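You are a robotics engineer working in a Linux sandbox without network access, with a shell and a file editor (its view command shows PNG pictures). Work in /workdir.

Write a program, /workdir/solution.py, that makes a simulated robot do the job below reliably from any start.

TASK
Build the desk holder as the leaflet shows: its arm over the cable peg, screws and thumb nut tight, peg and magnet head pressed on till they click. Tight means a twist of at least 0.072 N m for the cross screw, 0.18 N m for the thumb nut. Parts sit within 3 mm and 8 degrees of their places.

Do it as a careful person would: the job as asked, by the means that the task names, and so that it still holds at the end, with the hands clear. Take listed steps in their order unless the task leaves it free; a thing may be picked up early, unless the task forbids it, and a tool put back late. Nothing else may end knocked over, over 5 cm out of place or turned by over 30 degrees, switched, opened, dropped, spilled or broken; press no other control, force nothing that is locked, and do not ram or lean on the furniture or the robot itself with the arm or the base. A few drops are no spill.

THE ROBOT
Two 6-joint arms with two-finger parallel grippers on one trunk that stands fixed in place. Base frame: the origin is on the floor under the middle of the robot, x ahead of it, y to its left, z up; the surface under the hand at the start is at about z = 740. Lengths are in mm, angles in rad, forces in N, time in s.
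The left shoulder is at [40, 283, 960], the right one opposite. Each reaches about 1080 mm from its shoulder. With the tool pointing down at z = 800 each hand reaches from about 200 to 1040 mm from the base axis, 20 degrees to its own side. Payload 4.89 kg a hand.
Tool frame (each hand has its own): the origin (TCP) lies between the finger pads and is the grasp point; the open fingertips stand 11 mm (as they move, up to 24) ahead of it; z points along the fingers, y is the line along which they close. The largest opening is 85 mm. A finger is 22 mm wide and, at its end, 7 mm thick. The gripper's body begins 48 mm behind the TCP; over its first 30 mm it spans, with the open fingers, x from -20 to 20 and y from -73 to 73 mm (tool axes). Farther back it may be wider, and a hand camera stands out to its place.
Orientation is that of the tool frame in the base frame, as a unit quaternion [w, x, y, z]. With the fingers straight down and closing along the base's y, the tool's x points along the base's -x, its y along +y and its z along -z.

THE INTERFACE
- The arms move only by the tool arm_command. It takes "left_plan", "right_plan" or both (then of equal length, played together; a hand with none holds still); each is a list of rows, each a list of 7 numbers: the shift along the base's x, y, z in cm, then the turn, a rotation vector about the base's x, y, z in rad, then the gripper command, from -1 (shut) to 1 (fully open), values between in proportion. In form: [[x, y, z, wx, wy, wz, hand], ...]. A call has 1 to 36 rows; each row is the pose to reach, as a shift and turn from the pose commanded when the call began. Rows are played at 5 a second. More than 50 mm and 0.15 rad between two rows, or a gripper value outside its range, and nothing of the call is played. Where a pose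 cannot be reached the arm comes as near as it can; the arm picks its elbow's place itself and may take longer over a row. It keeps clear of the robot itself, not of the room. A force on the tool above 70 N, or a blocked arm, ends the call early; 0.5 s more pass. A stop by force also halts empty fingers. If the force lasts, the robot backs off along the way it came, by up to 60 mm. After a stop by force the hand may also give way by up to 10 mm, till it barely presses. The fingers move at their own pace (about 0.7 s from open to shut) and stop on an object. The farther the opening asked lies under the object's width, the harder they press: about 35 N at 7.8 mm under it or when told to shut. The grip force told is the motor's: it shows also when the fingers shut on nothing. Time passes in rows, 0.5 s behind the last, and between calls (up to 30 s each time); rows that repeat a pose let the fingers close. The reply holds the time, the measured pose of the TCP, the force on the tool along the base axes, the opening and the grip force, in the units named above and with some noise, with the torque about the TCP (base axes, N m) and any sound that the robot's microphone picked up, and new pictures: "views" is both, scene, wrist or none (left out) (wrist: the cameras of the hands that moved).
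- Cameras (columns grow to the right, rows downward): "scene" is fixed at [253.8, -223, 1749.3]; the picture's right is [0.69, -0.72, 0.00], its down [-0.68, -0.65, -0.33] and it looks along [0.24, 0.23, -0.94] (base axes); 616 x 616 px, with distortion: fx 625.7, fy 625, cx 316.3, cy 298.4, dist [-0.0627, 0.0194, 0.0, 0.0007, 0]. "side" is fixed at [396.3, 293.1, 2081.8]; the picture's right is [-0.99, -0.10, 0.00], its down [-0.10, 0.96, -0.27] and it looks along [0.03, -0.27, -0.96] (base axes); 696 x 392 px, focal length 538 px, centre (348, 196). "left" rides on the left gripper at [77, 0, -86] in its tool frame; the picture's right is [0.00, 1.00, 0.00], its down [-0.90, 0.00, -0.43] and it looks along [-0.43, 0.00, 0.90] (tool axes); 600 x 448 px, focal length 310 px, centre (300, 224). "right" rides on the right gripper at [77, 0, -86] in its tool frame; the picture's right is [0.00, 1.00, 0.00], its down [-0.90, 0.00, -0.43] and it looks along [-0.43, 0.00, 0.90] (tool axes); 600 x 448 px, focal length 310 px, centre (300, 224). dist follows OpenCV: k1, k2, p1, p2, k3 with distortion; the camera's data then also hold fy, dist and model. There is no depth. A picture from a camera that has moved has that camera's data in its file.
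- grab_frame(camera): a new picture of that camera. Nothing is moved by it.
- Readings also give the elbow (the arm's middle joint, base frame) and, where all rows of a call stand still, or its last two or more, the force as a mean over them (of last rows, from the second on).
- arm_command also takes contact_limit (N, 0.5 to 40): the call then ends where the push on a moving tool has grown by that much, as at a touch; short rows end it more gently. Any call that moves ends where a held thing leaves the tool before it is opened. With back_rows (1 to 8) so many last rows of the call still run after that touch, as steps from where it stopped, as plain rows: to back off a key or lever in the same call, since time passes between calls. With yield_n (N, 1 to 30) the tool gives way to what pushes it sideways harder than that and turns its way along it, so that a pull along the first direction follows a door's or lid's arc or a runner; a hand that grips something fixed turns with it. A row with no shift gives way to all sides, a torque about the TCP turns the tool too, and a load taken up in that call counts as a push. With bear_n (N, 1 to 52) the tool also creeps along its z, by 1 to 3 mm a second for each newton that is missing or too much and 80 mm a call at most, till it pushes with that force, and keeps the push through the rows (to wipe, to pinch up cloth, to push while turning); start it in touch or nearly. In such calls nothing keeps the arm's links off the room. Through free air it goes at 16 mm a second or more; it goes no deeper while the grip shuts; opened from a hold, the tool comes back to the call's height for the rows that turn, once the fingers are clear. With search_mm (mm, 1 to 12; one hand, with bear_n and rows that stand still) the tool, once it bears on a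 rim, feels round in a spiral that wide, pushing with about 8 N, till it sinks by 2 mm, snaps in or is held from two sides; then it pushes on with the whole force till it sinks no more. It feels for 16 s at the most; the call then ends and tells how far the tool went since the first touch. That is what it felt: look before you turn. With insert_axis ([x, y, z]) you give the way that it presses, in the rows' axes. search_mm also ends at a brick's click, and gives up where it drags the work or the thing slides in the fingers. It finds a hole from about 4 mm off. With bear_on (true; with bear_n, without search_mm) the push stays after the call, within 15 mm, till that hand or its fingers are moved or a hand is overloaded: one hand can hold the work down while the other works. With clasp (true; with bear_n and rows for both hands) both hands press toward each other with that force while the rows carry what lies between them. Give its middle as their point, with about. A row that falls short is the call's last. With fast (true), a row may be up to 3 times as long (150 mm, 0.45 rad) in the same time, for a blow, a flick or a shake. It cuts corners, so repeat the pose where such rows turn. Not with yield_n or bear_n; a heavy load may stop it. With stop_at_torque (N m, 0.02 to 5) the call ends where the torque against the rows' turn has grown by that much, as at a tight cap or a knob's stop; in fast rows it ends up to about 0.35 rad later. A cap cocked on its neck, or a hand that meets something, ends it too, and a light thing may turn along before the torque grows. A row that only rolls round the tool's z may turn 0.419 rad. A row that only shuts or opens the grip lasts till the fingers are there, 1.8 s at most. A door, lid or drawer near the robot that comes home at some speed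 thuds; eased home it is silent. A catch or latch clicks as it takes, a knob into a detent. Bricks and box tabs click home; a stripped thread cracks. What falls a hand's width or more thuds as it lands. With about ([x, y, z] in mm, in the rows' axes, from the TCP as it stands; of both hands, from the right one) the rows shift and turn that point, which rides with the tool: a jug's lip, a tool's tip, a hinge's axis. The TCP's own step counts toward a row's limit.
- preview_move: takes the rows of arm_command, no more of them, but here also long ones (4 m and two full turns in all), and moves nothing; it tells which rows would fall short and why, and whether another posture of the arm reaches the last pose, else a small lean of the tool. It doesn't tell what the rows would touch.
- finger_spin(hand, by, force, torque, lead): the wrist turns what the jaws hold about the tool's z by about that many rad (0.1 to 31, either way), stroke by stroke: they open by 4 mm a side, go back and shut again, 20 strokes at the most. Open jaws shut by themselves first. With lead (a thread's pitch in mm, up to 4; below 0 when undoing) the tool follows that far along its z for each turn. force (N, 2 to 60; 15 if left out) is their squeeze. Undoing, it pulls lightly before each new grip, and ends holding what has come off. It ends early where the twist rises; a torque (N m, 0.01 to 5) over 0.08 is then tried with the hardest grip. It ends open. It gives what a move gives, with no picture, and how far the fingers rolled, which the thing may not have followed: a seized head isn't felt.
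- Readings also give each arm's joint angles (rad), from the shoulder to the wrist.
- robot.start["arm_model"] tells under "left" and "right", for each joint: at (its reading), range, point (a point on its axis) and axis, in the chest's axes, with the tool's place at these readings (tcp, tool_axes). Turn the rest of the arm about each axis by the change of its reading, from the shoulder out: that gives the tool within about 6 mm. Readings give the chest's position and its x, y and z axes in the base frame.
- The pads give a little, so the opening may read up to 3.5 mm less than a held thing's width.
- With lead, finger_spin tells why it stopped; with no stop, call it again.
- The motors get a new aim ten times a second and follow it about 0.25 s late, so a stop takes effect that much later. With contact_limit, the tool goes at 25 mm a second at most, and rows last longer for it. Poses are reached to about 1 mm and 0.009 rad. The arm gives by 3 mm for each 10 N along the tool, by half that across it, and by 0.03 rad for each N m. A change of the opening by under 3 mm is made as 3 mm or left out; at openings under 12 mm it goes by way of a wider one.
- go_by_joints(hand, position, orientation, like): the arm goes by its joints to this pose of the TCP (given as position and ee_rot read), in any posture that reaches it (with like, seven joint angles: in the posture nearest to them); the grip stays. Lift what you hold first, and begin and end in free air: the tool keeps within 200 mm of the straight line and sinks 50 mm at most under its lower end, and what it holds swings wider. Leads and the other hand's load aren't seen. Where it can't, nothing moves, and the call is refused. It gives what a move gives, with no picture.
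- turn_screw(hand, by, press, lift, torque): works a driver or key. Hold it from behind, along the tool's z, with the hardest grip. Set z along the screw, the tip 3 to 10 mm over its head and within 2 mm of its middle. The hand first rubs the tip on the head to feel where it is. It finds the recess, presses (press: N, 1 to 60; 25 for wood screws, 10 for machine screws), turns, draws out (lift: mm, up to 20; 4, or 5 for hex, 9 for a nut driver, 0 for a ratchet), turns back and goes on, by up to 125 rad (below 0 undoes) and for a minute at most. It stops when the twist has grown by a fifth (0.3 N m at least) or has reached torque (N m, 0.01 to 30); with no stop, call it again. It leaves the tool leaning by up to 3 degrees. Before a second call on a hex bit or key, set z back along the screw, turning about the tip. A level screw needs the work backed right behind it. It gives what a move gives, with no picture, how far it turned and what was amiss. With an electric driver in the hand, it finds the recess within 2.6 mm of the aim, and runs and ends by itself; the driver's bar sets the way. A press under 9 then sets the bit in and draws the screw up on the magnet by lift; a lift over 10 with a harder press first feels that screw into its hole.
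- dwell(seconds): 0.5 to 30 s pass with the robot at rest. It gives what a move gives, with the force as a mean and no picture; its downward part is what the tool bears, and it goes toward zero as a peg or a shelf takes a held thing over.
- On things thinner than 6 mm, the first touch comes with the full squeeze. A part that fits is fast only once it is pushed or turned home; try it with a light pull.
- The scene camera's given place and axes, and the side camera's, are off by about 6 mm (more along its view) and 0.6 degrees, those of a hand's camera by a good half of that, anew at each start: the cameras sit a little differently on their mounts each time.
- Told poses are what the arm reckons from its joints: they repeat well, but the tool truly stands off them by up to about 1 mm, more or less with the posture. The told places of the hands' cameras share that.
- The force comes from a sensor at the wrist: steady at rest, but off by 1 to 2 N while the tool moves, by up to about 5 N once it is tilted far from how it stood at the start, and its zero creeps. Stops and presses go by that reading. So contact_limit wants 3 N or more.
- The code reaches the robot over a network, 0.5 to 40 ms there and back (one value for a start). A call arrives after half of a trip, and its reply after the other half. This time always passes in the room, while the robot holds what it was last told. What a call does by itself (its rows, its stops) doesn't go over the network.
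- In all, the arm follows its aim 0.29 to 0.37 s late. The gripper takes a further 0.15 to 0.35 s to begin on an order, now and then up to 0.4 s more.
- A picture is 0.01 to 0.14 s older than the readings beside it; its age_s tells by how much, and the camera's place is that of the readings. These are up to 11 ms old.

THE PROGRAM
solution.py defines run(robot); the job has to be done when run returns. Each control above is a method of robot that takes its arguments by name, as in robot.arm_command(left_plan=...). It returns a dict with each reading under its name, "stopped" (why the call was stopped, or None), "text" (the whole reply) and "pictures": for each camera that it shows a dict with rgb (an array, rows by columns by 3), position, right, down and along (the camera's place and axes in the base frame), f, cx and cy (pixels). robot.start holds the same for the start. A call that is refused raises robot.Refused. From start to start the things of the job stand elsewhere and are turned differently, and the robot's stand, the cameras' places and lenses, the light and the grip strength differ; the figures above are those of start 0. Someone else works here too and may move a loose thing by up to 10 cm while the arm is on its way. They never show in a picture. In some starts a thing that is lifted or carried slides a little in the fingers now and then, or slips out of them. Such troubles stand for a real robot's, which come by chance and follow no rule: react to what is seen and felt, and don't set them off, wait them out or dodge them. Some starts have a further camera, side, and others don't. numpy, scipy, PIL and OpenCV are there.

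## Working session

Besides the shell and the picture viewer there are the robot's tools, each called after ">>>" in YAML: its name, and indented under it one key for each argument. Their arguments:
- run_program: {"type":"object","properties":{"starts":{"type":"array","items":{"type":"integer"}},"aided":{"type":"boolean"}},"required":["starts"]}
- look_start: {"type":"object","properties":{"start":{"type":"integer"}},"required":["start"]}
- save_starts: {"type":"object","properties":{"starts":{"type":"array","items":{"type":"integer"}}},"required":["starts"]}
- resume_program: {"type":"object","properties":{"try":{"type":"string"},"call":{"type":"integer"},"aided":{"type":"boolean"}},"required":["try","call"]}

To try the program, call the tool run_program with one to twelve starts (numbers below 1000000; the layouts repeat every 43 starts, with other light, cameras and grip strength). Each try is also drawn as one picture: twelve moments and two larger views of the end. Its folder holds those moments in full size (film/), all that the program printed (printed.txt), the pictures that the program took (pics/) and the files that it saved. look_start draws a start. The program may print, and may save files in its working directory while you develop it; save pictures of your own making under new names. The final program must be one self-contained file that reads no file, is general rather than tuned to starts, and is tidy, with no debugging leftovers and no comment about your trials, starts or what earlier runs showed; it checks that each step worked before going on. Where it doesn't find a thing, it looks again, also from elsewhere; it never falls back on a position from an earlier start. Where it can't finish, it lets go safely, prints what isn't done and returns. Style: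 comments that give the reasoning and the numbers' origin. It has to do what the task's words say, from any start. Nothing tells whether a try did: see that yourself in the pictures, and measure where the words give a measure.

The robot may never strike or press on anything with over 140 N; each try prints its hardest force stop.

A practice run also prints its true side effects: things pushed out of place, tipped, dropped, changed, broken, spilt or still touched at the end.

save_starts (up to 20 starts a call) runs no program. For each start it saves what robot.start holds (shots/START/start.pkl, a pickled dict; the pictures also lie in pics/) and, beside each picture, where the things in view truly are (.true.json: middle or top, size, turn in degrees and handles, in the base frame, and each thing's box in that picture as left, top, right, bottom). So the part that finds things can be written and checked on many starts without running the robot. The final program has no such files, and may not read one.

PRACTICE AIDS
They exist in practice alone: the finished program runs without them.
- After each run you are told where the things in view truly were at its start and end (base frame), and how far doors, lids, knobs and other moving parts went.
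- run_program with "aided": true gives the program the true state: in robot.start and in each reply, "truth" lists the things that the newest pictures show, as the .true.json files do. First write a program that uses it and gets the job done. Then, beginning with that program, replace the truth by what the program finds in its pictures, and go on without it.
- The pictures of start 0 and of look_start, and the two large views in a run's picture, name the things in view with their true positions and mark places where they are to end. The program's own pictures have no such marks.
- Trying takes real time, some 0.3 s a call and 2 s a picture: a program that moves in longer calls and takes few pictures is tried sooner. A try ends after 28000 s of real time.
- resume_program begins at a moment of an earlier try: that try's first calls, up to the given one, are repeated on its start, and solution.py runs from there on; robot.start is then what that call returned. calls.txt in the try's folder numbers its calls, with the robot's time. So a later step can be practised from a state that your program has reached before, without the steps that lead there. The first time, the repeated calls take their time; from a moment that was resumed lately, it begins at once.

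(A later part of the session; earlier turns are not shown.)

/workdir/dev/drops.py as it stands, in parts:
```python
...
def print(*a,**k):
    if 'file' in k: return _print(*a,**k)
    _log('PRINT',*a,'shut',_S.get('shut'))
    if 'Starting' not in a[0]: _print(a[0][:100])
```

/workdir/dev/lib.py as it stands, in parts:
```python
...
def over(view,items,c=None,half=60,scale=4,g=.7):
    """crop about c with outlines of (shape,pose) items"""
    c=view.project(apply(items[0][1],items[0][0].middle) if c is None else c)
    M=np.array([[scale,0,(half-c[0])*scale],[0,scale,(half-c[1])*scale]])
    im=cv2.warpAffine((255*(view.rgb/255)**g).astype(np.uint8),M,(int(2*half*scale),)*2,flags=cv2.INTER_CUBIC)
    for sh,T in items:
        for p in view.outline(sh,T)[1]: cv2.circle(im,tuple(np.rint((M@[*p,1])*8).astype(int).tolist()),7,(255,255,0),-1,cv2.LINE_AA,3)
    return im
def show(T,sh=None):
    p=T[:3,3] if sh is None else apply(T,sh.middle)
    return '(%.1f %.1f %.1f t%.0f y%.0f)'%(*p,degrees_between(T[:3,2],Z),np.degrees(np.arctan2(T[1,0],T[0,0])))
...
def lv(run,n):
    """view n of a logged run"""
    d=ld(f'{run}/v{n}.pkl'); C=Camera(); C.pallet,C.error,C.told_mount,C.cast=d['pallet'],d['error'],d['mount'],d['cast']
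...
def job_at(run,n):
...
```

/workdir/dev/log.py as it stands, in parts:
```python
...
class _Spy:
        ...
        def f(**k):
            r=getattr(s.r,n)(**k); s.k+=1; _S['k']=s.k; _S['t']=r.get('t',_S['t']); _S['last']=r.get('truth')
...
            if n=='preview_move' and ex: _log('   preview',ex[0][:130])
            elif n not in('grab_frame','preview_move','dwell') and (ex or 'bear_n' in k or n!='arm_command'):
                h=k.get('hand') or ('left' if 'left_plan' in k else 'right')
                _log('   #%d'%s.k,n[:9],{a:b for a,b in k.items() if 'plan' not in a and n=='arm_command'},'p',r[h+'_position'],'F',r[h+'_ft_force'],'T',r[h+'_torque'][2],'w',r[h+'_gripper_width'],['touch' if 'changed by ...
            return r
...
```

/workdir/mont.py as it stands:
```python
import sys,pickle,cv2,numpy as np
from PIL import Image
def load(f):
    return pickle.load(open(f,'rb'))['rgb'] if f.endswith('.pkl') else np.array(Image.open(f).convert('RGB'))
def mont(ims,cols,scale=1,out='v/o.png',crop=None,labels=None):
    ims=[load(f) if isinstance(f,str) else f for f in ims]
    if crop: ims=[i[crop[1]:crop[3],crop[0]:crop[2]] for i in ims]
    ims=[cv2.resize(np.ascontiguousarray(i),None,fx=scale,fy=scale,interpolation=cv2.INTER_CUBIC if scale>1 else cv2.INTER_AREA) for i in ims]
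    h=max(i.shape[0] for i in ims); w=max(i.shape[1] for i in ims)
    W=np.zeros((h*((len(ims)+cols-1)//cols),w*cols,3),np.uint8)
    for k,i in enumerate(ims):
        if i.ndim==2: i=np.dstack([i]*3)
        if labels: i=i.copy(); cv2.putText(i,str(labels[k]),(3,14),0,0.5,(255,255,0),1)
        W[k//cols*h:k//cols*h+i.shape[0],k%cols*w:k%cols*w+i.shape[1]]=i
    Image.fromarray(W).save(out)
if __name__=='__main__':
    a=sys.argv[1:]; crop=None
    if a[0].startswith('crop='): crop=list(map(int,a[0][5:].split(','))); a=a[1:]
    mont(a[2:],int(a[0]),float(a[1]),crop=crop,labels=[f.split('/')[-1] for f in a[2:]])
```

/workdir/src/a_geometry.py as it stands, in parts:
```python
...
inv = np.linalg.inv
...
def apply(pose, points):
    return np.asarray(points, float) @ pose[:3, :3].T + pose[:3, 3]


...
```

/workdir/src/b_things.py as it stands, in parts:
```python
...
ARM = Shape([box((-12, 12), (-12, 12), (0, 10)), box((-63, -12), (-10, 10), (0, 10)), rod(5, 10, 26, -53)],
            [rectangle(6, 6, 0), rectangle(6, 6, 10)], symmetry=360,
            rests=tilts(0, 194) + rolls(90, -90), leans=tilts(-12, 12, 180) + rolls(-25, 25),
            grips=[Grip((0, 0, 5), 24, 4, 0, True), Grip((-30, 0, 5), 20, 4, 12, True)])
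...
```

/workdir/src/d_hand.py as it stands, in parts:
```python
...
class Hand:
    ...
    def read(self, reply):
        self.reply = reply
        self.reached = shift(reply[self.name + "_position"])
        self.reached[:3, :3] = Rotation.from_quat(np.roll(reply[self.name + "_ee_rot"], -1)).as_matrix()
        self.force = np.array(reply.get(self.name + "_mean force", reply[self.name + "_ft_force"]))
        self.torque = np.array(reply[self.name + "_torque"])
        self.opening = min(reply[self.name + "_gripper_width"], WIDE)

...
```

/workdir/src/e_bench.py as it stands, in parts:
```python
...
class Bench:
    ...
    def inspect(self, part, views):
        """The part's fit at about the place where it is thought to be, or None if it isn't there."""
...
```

```bash
cd /workdir && sed -n 1,260p src/f_job.py
```

```text
# ---------------------------------------------------------------- the job

# The task asks for 0.072 and 0.18 N m.  These are well above that and above the sensor's noise of 0.015 N m.
SCREW_TORQUE, NUT_TORQUE = 0.15, 0.3
PULL = 1.5              # N: more than any part weighs, less than it takes to tip the base
SCREW_TRAVEL = 4.0      # from sitting on its thread to tight
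# A part counts as placed within this; the task allows 3 mm and 8 degrees, the rest is for the error of measuring.
NEAR, UPRIGHT = 2.2, 6.0


class Job(Bench):
    """The leaflet's steps."""

    def __init__(self, robot):
        base = Part("base", BASE, None, BASE_IN_NEST, entry=0, lean=0, pose=BASE_IN_NEST)
        self.peg = Part("cable peg", PEG, base, shift(-28, 0, 2), entry=7, lean=60, loose=7)
        self.column = column = Part("column", COLUMN, base, shift(25, 0, 9), entry=3, lean=20)
        self.screws = [Part("screw", SCREW, column, shift(0, y, -1), entry=6, lean=60, drop=2.5,
                            home=shift(-20, tube, 12), socket=10) for y, tube in ((29, 120), (-29, 170))]
        self.driver = Part("screwdriver", DRIVER, self.screws[0], shift(0, 0, 14), entry=0, lean=0,
                           home=shift(19.5, 255, 0), socket=70)
        self.cover = Part("foot cover", COVER, column, turn(Z, 90), entry=126, lean=35)
        self.arm = Part("arm", ARM, column, shift(0, 0, 105), entry=21, lean=25, home=shift(100.5, -130, 8))
        self.washer = Part("washer", WASHER, column, shift(0, 0, 115), entry=11, lean=25, drop=1.5,
                           home=shift(-40, -130, 8))
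        self.nut = Part("thumb nut", NUT, column, shift(0, 0, 119), entry=7, lean=0, loose=6)
        self.head = Part("magnet head", HEAD, self.arm, shift(-53, 0, 17), entry=9, lean=20, loose=6)
        super().__init__(robot, base, [self.peg, column, *self.screws, self.driver, self.cover, self.arm, self.washer,
                                       self.nut, self.head])
        self.grasp = None       # the plan by which the load is held
        self.unloaded = None    # what the hand felt when it last touched nothing

    def steps(self):
        return [("finding the parts", self.get_ready),
                ("pressing in the cable peg", lambda: self.press_on(self.peg)),
                ("setting the column in its pocket", lambda: self.set_on(self.column)),
                ("setting the first screw in", lambda: self.set_on(self.column, self.screws[0])),
                ("setting the second screw in", lambda: self.set_on(self.screws[1])),
                ("tightening the screws", self.tighten_screws),
                ("sliding the foot cover on", lambda: self.set_on(self.cover)),
                ("setting the arm on", lambda: self.set_on(self.arm)),
                ("setting the washer on", lambda: self.set_on(self.washer)),
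                ("screwing the thumb nut tight", self.screw_nut_on),
                ("pressing on the magnet head", lambda: self.press_on(self.head))]

    def attempt(self, name, step):
        for _ in range(14):
            try:
                self.let_go()
                return step()
            except (Retry, self.hand.robot.Refused) as reason:
                print(f"Starting over with {name}: {reason}")
        raise GiveUp("it failed each time")

    def withdraw(self):
        """Leaves what is held and takes the hand away, or at least up."""
        try:
            self.attempt("taking the hand away", self.park)
        except GiveUp:
            self.hand.move(raised(self.hand.tool, 60), step=5, contact_limit=8)

    # ------------------------------------------------------------ taking and leaving parts

    def fetch(self, part):
        """Takes the part in a grip that suits its seat, setting it down in between if need be."""
        for regrips in range(5):
            share = self.locate(part)
            # If its pose is in doubt or two tries have failed, it is first moved as it lies, and failing that, pushed.
            tries = 0 if part.is_home else part.misses_at(part.pose) % 4
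            part.misses.append(part.pose)
            plan = self.plan_fitting(part) if share and tries < 2 else None
            if not (plan or regrips or tries > 2):
                plan = self.plan_clearing(part)
            if not plan:
                self.nudge(part)
                raise Retry(f"there is no way to grip the {part.name}")
            self.pick(part, plan, share if tries < 2 else 0)
            if self.grasp.final:
                return
            self.set_down()
        raise Retry(f"the {part.name} would not stand upright")

    def nudge(self, part):
        """Pushes the part toward open space with the shut fingertips; so high up that it tips over if on edge."""
        skin, others, pushes = apply(part.pose, part.shape.skin), self.solids(part), []
        low, top = np.percentile(skin[:, 2], (0, 100))
        point = np.r_[apply(part.pose, part.shape.middle)[:2], max(top - 6, low + 1.5)]
        for bearing, spin, lean in itertools.product(range(0, 360, 20), range(0, 360, 45), (0, -20, 20, -35, 35)):
            way, tool = turn(Z, bearing)[:3, 0], turn(Z, bearing + spin) @ turn(Y, lean) @ DOWN
            fingers = apply(tool, gripper_skin(0)[0])
            front = (fingers[fingers[:, 2] < fingers[:, 2].min() + 8] @ way).max()
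            back = ((skin - point) @ way)[np.abs((skin - point) @ np.cross(Z, way)) < 15].min()
            start = shift(point - fingers[:, 2].min() * Z + way * (back - front - 3)) @ tool
            end = shift(28 * way) @ start
            gaps = [distances(others, skin + run * way + 2 * Z).min() for run in (0, 5, 15, 25)]
            if (min(gaps[1:]) > min(gaps[0], 0) and gaps[-1] > 0
                    and all(min(self.room(self.hand, pose, 0, others)) > 0 for pose in (start, end))):
                ahead = (point + 40 * way)[None]
                space = distances(FIXTURES + self.things(part), ahead, 60)[0] - distances([PALLET], ahead, 100)[0]
                pushes.append((abs(lean) / 4 - space + 200 * (way @ part.pose[:3, 2]), raised(start, 25), end))
        over = self.go_to_one_of([push[:2] for push in pushes], 0, 3)
        self.hand.move(raised(over, -25), next(end for _, pose, end in pushes if pose is over), step=3, contact_limit=6)
        self.hand.move(raised(self.hand.tool, 25))

    def pick(self, part, plan, share):
        """Checks from just above that the part is still there, then grips and lifts it."""
        hand, shape = plan.hand, part.shape
        tool = plan.pose @ plan.hold
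        hover = apply(plan.pose, shape.skin)[:, 2].max() - apply(tool, gripper_skin(round(plan.opening))[0])[:, 2].min()
        self.arrive(raised(tool, max(hover, 6) + 14), plan.opening)
        play = 0.15 if part.socket and part.is_home else 1.5
        found = fit(shape, plan.pose, [self.look()], self.solids(part), (play, play, 0, 0, 0, 0.02 * bool(shape.symmetry)))
        if found.share < 0.5 * share:
            raise Retry(f"the {part.name} is no longer where it was")
        part.pose, tool, self.unloaded = found.pose, found.pose @ plan.hold, hand.feel()
        if stop := hand.move(raised(tool, 10), contact_limit=6) or hand.home_in(tool, 10, 20 * Z, contact_limit=6):
            raise Retry(stop)
        hand.set_jaw(0)
        if not -plan.grip.give < hand.opening - plan.grip.width < 2.5 + 2 * shape.slop:
            hand.set_jaw(plan.opening)
            raise Retry(f"the fingers missed the {part.name}")
        # The pads centre the part between them; along them it keeps whatever the hand was off by.
        self.held = shift((inv(hand.tool) @ tool)[:3, 3] * (1, 0, 1)) @ inv(plan.hold)
        self.load, self.grasp, part.fitted, part.misses = part, plan, False, []
        self.draw_out()
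        self.check_load()
        if shape in (COLUMN, DRIVER):       # long enough to stay behind while the fingers slide up along them
            self.look_at_load()

    def draw_out(self):
        """Lifts the held part gently off the bench, or clear of the socket or seat that it is in."""
        hand, part = self.hand, self.load
        start, pose = hand.tool, hand.tool @ self.held
        if norm((pose - part.place)[:3, 3]) < min(part.entry + 2, 12):
            if part is self.nut:
                self.spin(-1)
                hand.set_jaw(0)
            # The base stands loose in its nest, so a part that has caught in its seat would carry it off.
            hand.move(raised(hand.tool, 4), step=2)
            if (hand.feel() - self.unloaded)[0] < -PULL:
                hand.move(start, step=2)
                self.release()
                raise Retry(f"the {part.name} has already caught in its seat")
        rise = 20
        for place, depth in ((part.home, part.socket), (part.place, part.entry)):
            if place is not None and norm((pose - place)[:2, 3]) < 10:
                rise = max(rise, place[2, 3] + depth + 12 - pose[2, 3])
        if stop := hand.move(raised(hand.tool, rise), step=4, contact_limit=8):
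            raise Retry(stop)

    def check_hold(self, view):
        """Measures how the part sits in the fingers: its weight may have made it slide, swivel or lag in a turn."""
        shape, grip = self.load.shape, self.grasp.grip
        guess = view.tool @ self.held
        pads = shift(apply(guess, grip.point))      # y along the jaws, z as nearly up as their faces allow
        across = unit(np.cross(view.tool[:3, 1], Z))
        pads[:3, :3] = np.c_[across, view.tool[:3, 1], np.cross(across, view.tool[:3, 1])]
        may_spin = bool(shape.symmetry and not grip.flat)
        lopsided = abs(apply(inv(pads) @ guess, shape.balance)[0]) > 4
        play = 0.05 if shape in (SCREW, DRIVER) else 0.3        # their outlines tell less than the grip itself did
        found = fit(shape, guess, [view], (), (play, 0.15, play, 0.003, play / 60, 0.02 * may_spin), 3, pads)
        # Each further kind of change must explain the picture clearly better.  A screw is seen end on and held
        # by so little that it falls before a slide would show.
        slides = [0, 3, 6, 9, *range(13, 50 if shape in (COLUMN, DRIVER) else 14, 4)]
        kinds = (slides, [0], 0.14), (slides[:5], range(-24, 25, 8), 0.08 if lopsided else 0.2)
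        for slides, swivels, margin in () if shape is SCREW else kinds:
            spread = (0.5, 0.15, 1.5, 0.003, 0.05 if len(swivels) > 1 else 0.005, 0.04 * may_spin)
            changes = itertools.product(slides, swivels, (-7, 0, 7) if may_spin else [0])
            other = max((fit(shape, pads @ shift(0, 0, -slide) @ turn(Y, swivel) @ inv(pads) @ guess @ turn(Z, spin),
                             [view], (), spread, 5, pads) for slide, swivel, spin in changes), key=Fit.rank)
            if other.share > found.share + margin:
                found = other
        self.held = inv(view.tool) @ found.pose
        return found

    def check_load(self):
        if self.hand.opening < self.grasp.grip.width - self.grasp.grip.give - 1.5:
            raise Retry(f"the {self.load.name} slipped")

    def look_at_load(self):
        """Takes a picture of the held part and makes sure that the grip is still fit for the goal."""
        self.check_load()
        before, view = self.held, self.look()
        self.check_hold(view)
        if (moved := norm((self.held - before)[:3, 3])) > 2.5:
            tips, rest = self.room(self.hand, self.grasp.goal @ inv(self.held), self.grasp.opening, self.solids())
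            # The column's pocket is too shallow to be told from its rim, once the grip is known less exactly.
            if rest < -1 or self.grasp.final and (tips < -1 or moved > 11 or self.load is self.column):
                raise Retry(f"the {self.load.name} has shifted in the fingers")
        return view

    def hover(self, pose):
        """Brings the held part to this pose near its goal and looks at both.  Returns the view."""
        for _ in range(3):
            held = self.held
            self.travel(pose @ inv(held))
            view = self.look_at_load()
            if norm((self.held - held)[:3, 3]) < 2.5:
                break
        self.unloaded = self.hand.feel()
        return view

    def bring_over(self, height, aside=(0, 0)):
        """Brings the held part exactly this far over its goal, which follows the part that it goes on."""
        grasp, host = self.grasp, self.load.host
        view = self.hover(raised(grasp.goal, height + 12))
        if grasp.final:
            on_host = inv(host.pose) @ grasp.goal
            self.track(host, [view])
            grasp.goal = host.pose @ on_host
        self.hand.home_in(shift(*aside, height) @ grasp.goal @ inv(self.held), 12, self.held[:3, 3], contact_limit=4)

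    def height(self):
        """How far the held part is above its goal."""
        return (self.hand.tool @ self.held - self.grasp.goal)[2, 3]

    def lower(self, past):
        """Lowers the held part till it touches, at most this far past its goal.  Returns its height."""
        hand, depth = self.hand, self.height() + past
        if hand.move(raised(inv(hand.camera.pallet) @ hand.aim, -depth), step=1.2 if depth < 30 else 2.5, contact_limit=4):
            self.check_load()
            hand.press(4, rows=5)
        return self.height()

    def insert(self, entry, loose=0.0):
        """Lowers the held part in or onto its goal, feeling around wherever it lands on a rim."""
        past = 0 if self.grasp.final and self.load.drop else 1.5
        due = loose + min(0.4 * entry, 1.7)     # heights are felt to about 1.2 mm
        for tries in range(3):
            if tries:
                self.draw_out()
            self.bring_over(entry + 2)
            before, height, caught = np.inf, self.lower(past), True
            while caught and due < height < before - 1:
                self.hand.press(9, rows=3, search_mm=4)
                caught = "it sank" in self.hand.reply["text"]
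                self.check_load()
                before, height = height, self.lower(past)
                caught = caught or height < before - 2
            # A part that is caught from all sides but seems high may have slid down unseen; a look will tell.
            if caught and height <= (loose + min(0.6 * entry, 6) if tries else due):
                return
        raise Retry(f"the {self.load.name} would not go in")

    def tap_in(self, entry, asides):
        """Sets a long part in, trying these offsets in turn.  Dragged over the rim, it would swivel in the pads."""
        for aside in asides:
            self.bring_over(entry + (2 if self.load is self.column else 6), aside)
            if self.lower(past=1.5) < max(entry / 2, entry - 15):
                return
            self.draw_out()
        raise Retry(f"the {self.load.name} would not go in")

    def release(self):
        """Opens the fingers and lifts them clear of the part."""
        hand, part = self.hand, self.load
        part.pose, self.load = hand.tool @ self.held, None
        hand.set_jaw(self.grasp.opening)
        tips = apply(hand.tool, gripper_skin(round(hand.opening))[0])
        hand.move(raised(hand.tool, apply(part.pose, part.shape.skin)[:, 2].max() - tips[:, 2].min() + 12), step=8)
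```

```bash
cd /workdir && sed -n 260,500p src/f_job.py; cat dev/lib.py dev/log.py dev/drops.py dev/ed.py
```

```text
        hand.move(raised(hand.tool, apply(part.pose, part.shape.skin)[:, 2].max() - tips[:, 2].min() + 12), step=8)

    def set_down(self):
        """Leaves the held part at its goal: in its socket, or on the mat."""
        if not (self.load.socket and self.grasp.goal[2, 2] > 0.99):
            self.bring_over(6)
            self.lower(past=8)
        elif self.load is self.driver:
            # The bore takes the tip from 2.5 mm off.  A swivel in the pads moves it across the line between them.
            across = unit(np.cross((self.grasp.goal @ inv(self.held))[:3, 1], Z))[:2]
            self.tap_in(self.load.socket, np.outer((0, -4, 4, -8, 8, -12, 12), across))
        else:
            self.insert(self.load.socket)
        self.release()

    def let_go(self):
        """After a failure: sets down what is still held, as it is turned, or notes that it is lost."""
        hand, part, grasp = self.hand, self.load, self.grasp
        if part is None:
            return
        hand.stay(4)
        taken_from, part.pose = part.pose, hand.tool @ self.held
        if hand.opening < 2:
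            below = raised(part.pose, -apply(part.pose, part.shape.skin)[:, 2].min())
            part.pose, self.load = next(filter(part.is_over, (taken_from, part.place)), below), None
            return
        grasp.grip = replace(grasp.grip, width=min(grasp.grip.width, hand.opening + 2))     # it may hang by an end
        self.check_hold(self.look())
        part.pose = hand.tool @ self.held
        grasp.failures += 1
        if grasp.failures > 3:      # there seems to be no way to a better place
            hand.move(raised(hand.tool, TABLE_Z - hand.tool[2, 3]), step=3, contact_limit=4)
            self.release()
        else:
            grasp.goal, grasp.final = self.refuge(), False
            self.draw_out()
            self.set_down()

    def refuge(self):
        """A pose in which the held part can be left without tilting it: in its socket, or at a free place."""
        hand, part = self.hand, self.load
        if part.socket and degrees_between(part.pose[:3, 2], Z) < 30:
            places, pose = [part.home], swing(part.pose[:3, 2], Z) @ shift(-part.pose[:3, 3]) @ part.pose
        else:
            places, pose = map(shift, self.free_places(part, 6)), part.shape.grounded(part.pose)
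        solids = self.solids()

        def cost(tool):
            room = min(self.room(hand, tool, self.grasp.opening, solids)[1], 8)
            return self.effort(hand, tool) - 5 * room + norm((tool - hand.tool)[:2, 3]) / 100

        tools = [place @ turn(Z, spin) @ pose @ inv(self.held) for place in places for spin in range(0, 360, 30)]
        tools.sort(key=cost)
        return next((tool for tool in tools if hand.reaches([raised(tool, 130), tool])), tools[0]) @ self.held

    # ------------------------------------------------------------ fitting parts

    def track(self, host, views):
        """Measures where the base is in its nest and where the host is on it, as the arm reckons them here."""
        load = self.load.shape.at(views[0].tool @ self.held) if self.load else []
        found = fit(BASE, self.base.pose, views, self.things() + load, (0.7, 0.7, 0, 0, 0, 0.01))
        if found.share > 0.3:
            motion = found.pose @ inv(self.base.pose)
            for part in [self.base] + [part for part in self.parts if part.fitted]:
                part.pose = motion @ part.pose
        if host.shape in (COLUMN, ARM):
            play = (0.2, 0.2, 0, 0, 0, 0.03 if host.shape is ARM else 0.003)
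            found = fit(host.shape, host.pose, views, self.things(host) + load, play, frame=host.pose)
            if found.share > 0.3:
                host.pose = found.pose

    def measure(self, part):
        """How far the part stands above its seat, by two pictures; inf unless it is upright and straight over it."""
        if not part.is_over(part.place):
            return np.inf
        shape = part.shape
        views = self.views_of(apply(part.pose, shape.middle))
        self.track(part.host, views)
        seat, solids = part.place, self.solids(part)

        def best(offsets, spread):
            return max((fit(shape, shift(offset) @ seat, views, solids, spread) for offset in offsets), key=Fit.rank)

        on_axis = best(grid([0], [0], (-4, 0, 3, 6)), (0.2, 0.2, 1, 0.005, 0.005, 0.05))
        anywhere = best(grid((-3, 0, 3), (-3, 0, 3), (-3, 1, 5)), (2, 2, 3, 0.03, 0.03, 0.05))
        found = anywhere if anywhere.share > on_axis.share + 0.06 else on_axis
        off = apply(inv(seat) @ found.pose, shape.middle) - shape.middle
        askew = np.degrees(norm(rotation_vector(inv(seat) @ found.pose)[:3 if shape.symmetry else 2]))
        part.fitted = found.share > 0.35 and norm(off[:2]) < NEAR and askew < UPRIGHT
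        if not part.fitted:
            return np.inf
        part.pose = fit(shape, raised(seat, off[2] * (abs(off[2]) > NEAR)), views, solids, (0.5, 0.5, 0, 0, 0, 0.03),
                        frame=seat).pose
        return off[2]

    def put_on(self, part):
        self.fetch(part)
        if part is self.column:     # its pocket has 0.8 mm of play each way
            self.tap_in(part.entry, [(0, 0), (-0.6, 0), (0.6, 0), (0, -0.6), (0, 0.6)])
        else:
            self.insert(part.entry - part.drop, part.loose)

    def set_on(self, *parts):
        """Sets each of these parts on its seat, unless it is seen to be there."""
        for part in parts:
            if self.measure(part) > NEAR:
                self.put_on(part)
                self.release()
                if self.measure(part) > NEAR:
                    raise Retry(f"the {part.name} is not on its seat")

    def press_on(self, part):
        """Sets the part on and presses it till it clicks: in the grip, or else with the shut fingertips."""
        if (height := self.measure(part)) == np.inf:
            self.put_on(part)
            # A leaning hand only starts it in its seat: under more force it would swivel in the pads.
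            straight = degrees_between(self.hand.tool[:3, 2], -Z) < 15
            part.tight = self.click(22 if straight else 10, search_mm=4) or straight and self.click(36)
            self.hand.move(raised(self.hand.tool, 2))       # eases the push, or the fingers would flick it over
            self.release()
            height = self.measure(part)
        if part.fitted and (height > NEAR or not part.tight):
            top = apply(part.pose, (0, 0, part.shape.size[2] + finger_reach(0)))
            over = self.go_to_one_of([(0, shift(top + 20 * Z) @ spin @ DOWN) for spin in part.shape.spins], 0, 12)
            self.hand.move(raised(over, -24), step=3, contact_limit=4)
            part.tight = self.click(25) or self.click(52) or part.tight
            self.hand.move(over)
            height = self.measure(part)
        if height > NEAR:
            raise Retry(f"the {part.name} did not go home")

    def click(self, force, **options):
        """Presses with this force; tells whether something clicked."""
        self.hand.press(force, rows=8, **options)
        clicked = "snap" in str(self.hand.reply.get("heard"))
        self.hand.press(force, rows=4)
        return clicked or "snap" in str(self.hand.reply.get("heard"))

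    def tighten_screws(self):
        driver = self.driver
        for screw in self.screws:
            if not screw.tight:
                self.tighten(screw)
        if self.load is None and not driver.is_home:
            self.fetch(driver)
        if self.load:
            self.grasp.goal, self.grasp.final = driver.home, False
            self.set_down()
        self.locate(driver)
        if not driver.is_home:
            raise Retry("the screwdriver is not in its holder")
        for screw in self.screws:
            screw.tight = self.measure(screw) < NEAR - SCREW_TRAVEL
        if not all(screw.tight for screw in self.screws):
            raise Retry("a screw is not down on the flange")

    def tighten(self, screw):
        self.driver.host = screw
        if self.load is None:
            self.fetch(self.driver)
        hand, stop = self.hand, True
        for _ in range(10):
            if stop:
                self.aim_driver()
            else:
                hand.move(raised(hand.tool, 3))
            self.unloaded = hand.feel()
            stop = hand.skill("turn_screw", by=60, press=10, lift=4, torque=SCREW_TORQUE)
            self.check_load()
            screw.tight = "twist" in str(stop)
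            if stop:
                self.free_bit()
            if screw.tight:
                return
        raise Retry("the screw would not get tight")

    def aim_driver(self):
        """Finds the driver's tip against a plain part of the base, then brings it 5 mm over the screw."""
        goal = self.grasp.goal
        goal[:3, 3] = self.driver.place[:3, 3]
        slant = apply(goal @ inv(self.held), self.hand.camera.told_mount[:3, 3]) - goal[:3, 3]
        backdrop = apply(self.base.pose, (-5, 20 * np.sign(goal[1, 3]), 9))
        view = self.hover(shift(backdrop + slant * 32 / slant[2] - goal[:3, 3]) @ goal)
        tip, pads = self.held[:3, 3], apply(self.held, self.grasp.grip.point)
        offset = find_tip(view, apply(view.tool, tip)) or 0
        self.held = shift(pads) @ swing(unit(tip - pads), unit(tip + offset * X - pads)) @ shift(-pads) @ self.held
        if abs(self.held[0, 3]) > 4.5:
            raise Retry("the screwdriver has swivelled in the fingers")
        self.bring_over(5)

    def free_bit(self):
        """Draws the bit out by feel.  Under the last twist it is wedged and would lift the base from its nest."""
        hand, lifted = self.hand, 0
        for _ in range(30):
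            push, twist = hand.feel() - self.unloaded
            tip = (hand.tool @ self.held)[:3, 3]
            rise = -2 if push < -PULL else 0 if abs(twist) > 0.035 else 2
            back = np.clip(-twist / 3, -0.04, 0.04)
            hand.move(turned_about(tip, (0, 0, rise, 0, 0, back)) @ inv(hand.camera.pallet) @ hand.aim)
            lifted += rise
            if lifted >= 10:
                return self.draw_out()
        raise GiveUp("the screwdriver is stuck in the screw")

    def screw_nut_on(self):
        self.put_on(self.nut)
        stop = self.spin(1)
        self.release()
        if self.measure(self.nut) > NEAR or "torque asked for" not in str(stop):
            raise Retry("the thumb nut is not tight on the washer")

    def spin(self, sense):
        """Spins the held nut on (1) or off (-1) its thread, an M6 of 1 mm pitch.  Returns why that ended."""
        for _ in range(5):
            if stop := self.hand.skill("finger_spin", by=20 * sense, force=15, lead=sense,
                                       torque=NUT_TORQUE if sense > 0 else 2 * NUT_TORQUE):
                return stop
        return None


def run(robot):
    job = Job(robot)
    steps = job.steps()
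    try:
        while steps:
            job.attempt(*steps[0])
            steps.pop(0)
        print("The desk holder is built.")
    except GiveUp as reason:
        print(f"Stopped at {steps[0][0]}: {reason}.  Not done: {', '.join(name for name, _ in steps)}.")
    job.withdraw()
import sys,glob,pickle,time; sys.path[:0]=['/workdir','/workdir/dev']
exec(''.join(open(f).read() for f in sorted(glob.glob('/workdir/src/*.py'))))
from mont import mont
np.set_printoptions(suppress=True,precision=2,linewidth=200)
def ld(f): return pickle.load(open(f,'rb'))
def tool_of(P):
    T=shift(P['tp']); T[:3,:3]=P['tR']; return T
def take(C,f):
    P=ld(f); v=C.take(P,tool_of(P),P['width']); v.P=P; return v
def over(view,items,c=None,half=60,scale=4,g=.7):
    """crop about c with outlines of (shape,pose) items"""
    c=view.project(apply(items[0][1],items[0][0].middle) if c is None else c)
    M=np.array([[scale,0,(half-c[0])*scale],[0,scale,(half-c[1])*scale]])
    im=cv2.warpAffine((255*(view.rgb/255)**g).astype(np.uint8),M,(int(2*half*scale),)*2,flags=cv2.INTER_CUBIC)
    for sh,T in items:
        for p in view.outline(sh,T)[1]: cv2.circle(im,tuple(np.rint((M@[*p,1])*8).astype(int).tolist()),7,(255,255,0),-1,cv2.LINE_AA,3)
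    return im
def show(T,sh=None):
    p=T[:3,3] if sh is None else apply(T,sh.middle)
    return '(%.1f %.1f %.1f t%.0f y%.0f)'%(*p,degrees_between(T[:3,2],Z),np.degrees(np.arctan2(T[1,0],T[0,0])))
def cams11():
    O=np.array([485,70,752.]); CC={}
    for h in('right','left'):
        C=CC[h]=Camera(); C.pallet=C.first_guess=shift(O)
        for f in sorted(glob.glob(f'runs/004_start11/cal_{h}_*.pkl')): C.learn(take(C,f))
    def get(f):
        P=ld(f); e=P['tR'].T@(P['position']-P['tp']); return take(CC['left' if e[1]>.4 else 'right'],f)
    return get
def lv(run,n):
    """view n of a logged run"""
    d=ld(f'{run}/v{n}.pkl'); C=Camera(); C.pallet,C.error,C.told_mount,C.cast=d['pallet'],d['error'],d['mount'],d['cast']
    P=dict(d['picture']); P['rgb']=cv2.imdecode(d['png'],1) if 'png' in d else np.zeros((448,600,3),np.uint8); v=View(P,C,d['opening']); v.d=d; v.n=n; return v
SH=[PEG,COLUMN,SCREW,SCREW,DRIVER,COVER,ARM,WASHER,NUT,HEAD]
def world(v,without=()):
    L=copy.copy(LEAFLET); L.pose,L.half=v.d['leaflet']
    return FLOORS+FIXTURES+ROOM+[L]+[s for i,(sh,T) in enumerate(zip(SH,v.d['poses'])) if T is not None and i not in without for s in sh.at(T)]
class Stub:
    class Refused(Exception): pass
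    def __init__(s): s.start=ld(sorted(glob.glob('/workdir/shots/*/start.pkl'))[0])
    def preview_move(s,**k): return {'text':'ok'}
def job_at(run,n):
    v=lv(run,n); j=Job(Stub())
    for h in j.hands: h.camera=v.camera; h.camera.sightings=[1]
    j.park=lambda:None
    for p,T in zip(j.parts,v.d['poses']): p.pose=T
    j.base.pose=v.d['base']; L=copy.copy(LEAFLET); L.pose,L.half=v.d['leaflet']; j.leaflet=L
    j.hand=[h for h in j.hands if h.name==v.d['hand']][0]
    j.hand.reached=j.hand.aim=v.camera.pallet@v.tool
    return j,v
def att(T):
    a=np.degrees(attitude(T)); return '[%.0f %.0f %.0f lean %.0f %.0f spin %.0f]'%(*T[:3,3],*a)
def tryplan(j,p):
    t=time.time()
    try: x=j.plan(p); print(p.name,'%.1f'%(time.time()-t),x.hand.name,att(x.pose@x.hold),att(x.goal@x.hold),x.opening,x.grip.point,x.grip.past,x.final,show(x.goal)); return x
    except AttributeError: print(p.name,'FAIL %.1f'%(time.time()-t))
def last(r): return len(glob.glob(r+'/v*.pkl'))
def tr(v,names): return [(t['name'].split()[-1],*map(int,t['centre']),int(t['yaw']),t['tilt']) for t in v.d['truth'] if any(t['name'].endswith(n) for n in names)]


# ======== dev logging ========
import pickle as _pk, time as _time, traceback as _tb
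_LOG=open('log.txt','w'); _S={'t':0,'truth':{},'n':0}
np.set_printoptions(suppress=True,precision=2,linewidth=200)
def _log(*a): print('%5.0f'%_S['t'],*a,file=_LOG,flush=True)
def _show(T,sh=None):
    if T is None: return 'None'
    p=T[:3,3] if sh is None else apply(T,sh.middle)
    return '(%.1f %.1f %.1f t%.1f y%.1f)'%(*p,degrees_between(T[:3,2],Z),np.degrees(np.arctan2(T[1,0],T[0,0])))
def _att(T):
    a=np.degrees(attitude(T)); return '[%.0f %.0f %.0f lean %.0f %.0f spin %.0f]'%(*T[:3,3],*a)
def _f(x):
    if isinstance(x,Fit): return 'fit%s s%.2f m%d'%(_show(x.pose),x.share,x.merit)
    if isinstance(x,Plan): return 'plan %s pick%s put%s open%d grip%s/%s final=%d'%(x.hand.name,_att(x.pose@x.hold),_att(x.goal@x.hold),x.opening,np.round(x.grip.point),'%.1f w%.1f a%.1f'%(x.grip.past,x.grip.width,apply(inv(x.hold),x.grip.point)[0]),x.final)
    if isinstance(x,Part): return x.name
    if isinstance(x,View): return 'v%d'%x.n
    if isinstance(x,np.ndarray) and x.shape==(4,4): return _show(x)
    if isinstance(x,(list,tuple)): return '['+' '.join(map(_f,x))+']'
    if isinstance(x,float): return '%.2f'%x
    return '' if callable(x) else str(x)
def _wrap(cls,name,args=True,extra=None):
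    f=getattr(cls,name)
    def g(self,*a,**k):
        try: r=f(self,*a,**k)
        except (Retry,GiveUp) as e: _log('!!',name,type(e).__name__,str(e)[:200],'v%d'%_S['n'],_f(_FL[-4:]) if name=='measure' else ''); raise
        _log(name,_f(a if args is True else a[:args]),'->',_f(r),extra(self) if extra else ''); return r
    setattr(cls,name,g)
class _Spy:
    def __init__(s,r): s.r=r; s.start=r.start; s.Refused=r.Refused; s.k=0
    def __getattr__(s,n):
        def f(**k):
            r=getattr(s.r,n)(**k); s.k+=1; _S['k']=s.k; _S['t']=r.get('t',_S['t']); _S['last']=r.get('truth')
            ex=[l[:330] for l in r['text'].split('\n') if not l.startswith(('left_','right_','chest','t:','every row','stops so far')) and 'joints allow' not in l]
            if n=='preview_move' and ex: _log('   preview',ex[0][:130])
            elif n not in('grab_frame','preview_move','dwell') and (ex or 'bear_n' in k or n!='arm_command'):
                h=k.get('hand') or ('left' if 'left_plan' in k else 'right')
                _log('   #%d'%s.k,n[:9],{a:b for a,b in k.items() if 'plan' not in a and n=='arm_command'},'p',r[h+'_position'],'F',r[h+'_ft_force'],'T',r[h+'_torque'][2],'w',r[h+'_gripper_width'],['touch' if 'changed by as much' in e else e.split('; the commanded')[0].replace('the right tool went since the first touch','went') for e in ex])
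            return r
        return f
_take=Camera.take
def _take2(self,picture,tool,opening):
    v=_take(self,picture,tool,opening); _S['n']+=1; v.n=_S['n']; _S['seen']=_S['last']
    _pk.dump(dict(picture={**picture,'rgb':None},png=cv2.imencode('.png',picture['rgb'])[1],call=_S['k'],hand=_S['job'].hand.name,opening=opening,pallet=self.pallet,error=self.error,mount=self.told_mount,cast=self.cast,truth=_S['last'],poses=[p.pose for p in _S['job'].parts],base=_S['job'].base.pose,held=_S['job'].held,leaflet=(_S['job'].leaflet.pose,_S['job'].leaflet.half)),open('v%d.pkl'%v.n,'wb'))
    return v
Camera.take=_take2
_init=Job.__init__
def _init2(self,r): _S['job']=self; _init(self,r)
Job.__init__=_init2
_hi=Hand.home_in
def _hi2(self,target,*a,**k):
    r=_hi(self,target,*a,**k); _log('   home_in err',(self.tool-target)[:3,3],rotation_vector(self.tool@inv(target))*1e3); return r
Hand.home_in=_hi2
_ch=Job.check_hold
def _ch2(self,view,*a,**k):
    b=self.held; r=_ch(self,view,*a,**k); _log('check_hold',_f(view),'d',(self.held-b)[:3,3],np.degrees(rotation_vector(self.held@inv(b))),_f(r)); return r
Job.check_hold=_ch2
_at=Job.attempt
def _at2(self,name,*a):
    _log('=====',name,'#%d'%_S.get('k',0),'cpu %.0f'%_time.process_time()); return _at(self,name,*a)
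Job.attempt=_at2
_wrap(Bench,'calibrate',extra=lambda s:(s.hand.name,len(s.hand.camera.sightings),s.hand.camera.pallet[:3,3],s.hand.camera.unknowns[:3]))
_wrap(Bench,'survey',extra=lambda s:_show(s.leaflet.pose))
for _n,_a in (('candidates',1),('plan',1)): _wrap(Bench,_n,_a,lambda s:'v%d'%_S['n'])
_wrap(Job,'pick',1,lambda s:'v%d %s w%.1f'%(_S['n'],_show(s.load.pose),s.hand.opening))
for _n,_a in (('lower',0),('set_down',0)): _wrap(Job,_n,_a)
_fit=fit; _FL=[]
def fit(*a,**k):
    r=_fit(*a,**k); _FL.append(r); del _FL[:-40]; return r
_wrap(Job,'track',True,lambda s:_f(_FL[-2:] if _FL[-1].pose[2,3]>1 else _FL[-1:]))
_me=Job.measure
def _me2(self,p):
    n=_S['n']; r=_me(self,p)
    if _S['n']>n: F=_FL[-32:-1] if r<99 else _FL[-31:]; _log('measure [%s] -> %.2f'%(p.name,r),_f([max(F[:4],key=lambda f:f.merit),max(F[4:],key=lambda f:f.merit)]),'v%d'%_S['n'],_tr(p))
    return r
Job.measure=_me2
def _tr(p):
    P=inv(_S['job'].hand.camera.pallet)
    return 'true'+''.join('(%.0f %.0f %.0f t%d)'%(*apply(P,t['centre']),t['tilt']) for t in _S['seen'] or [] if t['name'].endswith(p.name))
_in=Bench.inspect
def _in2(self,p,v):
    r=_in(self,p,v); _log('inspect [%s] ->'%p.name,r and 'mid%s s%.2f'%(_show(r.pose,p.shape),r.share),'v%d'%_S['n'],_tr(p)); return r
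Bench.inspect=_in2
_ft=find_tip
def find_tip(v,t):
    r=_ft(v,t); _log('find_tip',_f(v),r,'held',_S['job'].held[:3,3]); return r
_wrap(Hand,'feel',0,lambda s:s.tool[:3,3])
_sk=Hand.skill
def _sk2(self,name,**k):
    r=_sk(self,name,**k); j=_S['job']
    if name=='turn_screw': _log('   screw in tool',apply(inv(self.tool),j.driver.place[:3,3]),_att(self.tool))
    return r
Hand.skill=_sk2
_print=print
def print(*a,**k):
    if 'file' not in k: _log('PRINT',*a); a=[str(x)[:110] for x in a]
    _print(*a,**k)
_run=run
def run(robot):
    try: _run(_Spy(robot))
    except Exception: _log(_tb.format_exc()); print(_tb.format_exc()[-700:])
    _log('end cpu %.0f'%_time.process_time())

_rng=np.random.default_rng(int(_time.time()*1e6)%999999)
def _drop(self,p):
    t0=_S['t']; self.attempt('fetch '+p.name,lambda:self.measure(p)<NEAR or self.fetch(p)); hand=self.hand
    if self.load is None: return
    _log('CYCLE',p.name,'%.0f s'%(_S['t']-t0)); p.misses.clear()
    def play(poses,**o):
        del hand.play
        k=int(_rng.integers(1,max(min(len(poses)-2,11 if _rng.random()<.7 else 99),2)))
        hand.play(poses[:k]); hand.stay(2)
        hand.set_jaw(self.grasp.grip.width+8)
        if p.shape in (COLUMN,DRIVER): hand.move(raised(hand.tool,60))
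        hand.set_jaw(0); _log('INJECT',p.name,_att(hand.tool)); return 'injected'
    hand.play=play
    try: self.travel(raised(self.grasp.goal,p.entry+14)@inv(self.held))
    except Retry: hand.__dict__.pop('play',None)
    self.let_go()
_st=Job.steps
def _st2(self):
    s=_st(self); P={p.name:p for p in self.parts[::-1]}; P['screw2']=self.screws[1]
    D=lambda *names:[('drop '+n,lambda p=P[n]:_drop(self,p)) for n in names for _ in range(_N.get(n,0))]
    return s[:1]+D('cable peg')+s[1:2]+D('column')+s[2:3]+D('screw')+s[3:4]+D('screw2')+s[4:5]+D('magnet head','washer','arm','thumb nut','foot cover','screwdriver')+s[5:_END]
Job.steps=_st2
_sj=Hand.set_jaw
def _sj2(self,o):
    _sj(self,o)
    if o==0: _S['shut']=self.opening
Hand.set_jaw=_sj2
def print(*a,**k):
    if 'file' in k: return _print(*a,**k)
    _log('PRINT',*a,'shut',_S.get('shut'))
    if 'Starting' not in a[0]: _print(a[0][:100])
def sub(f,a,b):
    s=open(f).read(); assert s.count(a)==1,(a,s.count(a)); open(f,'w').write(s.replace(a,b))
def span(f,a,b,new):
    s=open(f).read(); assert s.count(a)==1,(a,s.count(a)); i=s.index(a); j=s.index(b,i+1) if b else len(s); open(f,'w').write(s[:i]+new+s[j:])
G,T,V,H,B,J=['/workdir/src/'+n+'.py' for n in ('a_geometry','b_things','c_vision','d_hand','e_bench','f_job')]
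```

```bash
cd /workdir && cat > /tmp/a1.py <<'E'
exec(open('/workdir/dev/lib.py').read())
ims=[]
for r,n in (('38',112),('38',117),('38',174),('38',176),('54',93),('54',97),('57',108),('57',118)):
    R='runs/034_start'+r
    j,v=job_at(R,n); vs=[lv(R,n-1),v]
    t=time.time(); f=j.inspect(j.arm,vs)
    P=inv(v.camera.pallet)
    tt=[(np.round(apply(P,x['centre'])),x['yaw'],x['tilt']) for x in v.d['truth'] if x['name'].endswith('arm')]
    print(r,n,'%.1fs'%(time.time()-t),f and (show(f.pose,ARM),round(f.share,2)),tt)
    c=tt[0][0]
    for w in vs: ims.append(over(w,[(ARM,f.pose)] if f else [],c=c,half=90,scale=2))
mont(ims,4) 
E
python3 /tmp/a1.py; cat mont.py
```

```text
38 112 4.3s None [(array([ 91., -43.,  18.]), -98.0, 90)]
38 117 5.8s ('(103.1 -43.0 21.1 t70 y85)', np.float64(0.47)) [(array([ 88., -43.,  17.]), 180.0, 110)]
38 174 2.8s None [(array([  -2., -160.,    8.]), -132.0, 165)]
38 176 6.2s ('(-6.1 -157.5 21.9 t14 y138)', np.float64(0.58)) [(array([  -2., -160.,    8.]), -132.0, 165)]
54 93 3.7s None [(array([ 145., -176.,    4.]), 128.0, 153)]
54 97 4.0s ('(153.0 -175.8 18.6 t28 y44)', np.float64(0.43)) [(array([ 145., -176.,    4.]), 128.0, 153)]
57 108 3.2s None [(array([ 149., -107.,    3.]), 64.0, 153)]
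57 118 3.7s ('(156.7 -106.1 16.5 t27 y-31)', np.float64(0.58)) [(array([ 149., -107.,    3.]), 64.0, 153)]
import sys,pickle,cv2,numpy as np
from PIL import Image
def load(f):
    return pickle.load(open(f,'rb'))['rgb'] if f.endswith('.pkl') else np.array(Image.open(f).convert('RGB'))
def mont(ims,cols,scale=1,out='v/o.png',crop=None,labels=None):
    ims=[load(f) if isinstance(f,str) else f for f in ims]
    if crop: ims=[i[crop[1]:crop[3],crop[0]:crop[2]] for i in ims]
    ims=[cv2.resize(np.ascontiguousarray(i),None,fx=scale,fy=scale,interpolation=cv2.INTER_CUBIC if scale>1 else cv2.INTER_AREA) for i in ims]
    h=max(i.shape[0] for i in ims); w=max(i.shape[1] for i in ims)
    W=np.zeros((h*((len(ims)+cols-1)//cols),w*cols,3),np.uint8)
    for k,i in enumerate(ims):
        if i.ndim==2: i=np.dstack([i]*3)
        if labels: i=i.copy(); cv2.putText(i,str(labels[k]),(3,14),0,0.5,(255,255,0),1)
        W[k//cols*h:k//cols*h+i.shape[0],k%cols*w:k%cols*w+i.shape[1]]=i
    Image.fromarray(W).save(out)
if __name__=='__main__':
    a=sys.argv[1:]; crop=None
    if a[0].startswith('crop='): crop=list(map(int,a[0][5:].split(','))); a=a[1:]
    mont(a[2:],int(a[0]),float(a[1]),crop=crop,labels=[f.split('/')[-1] for f in a[2:]])
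```

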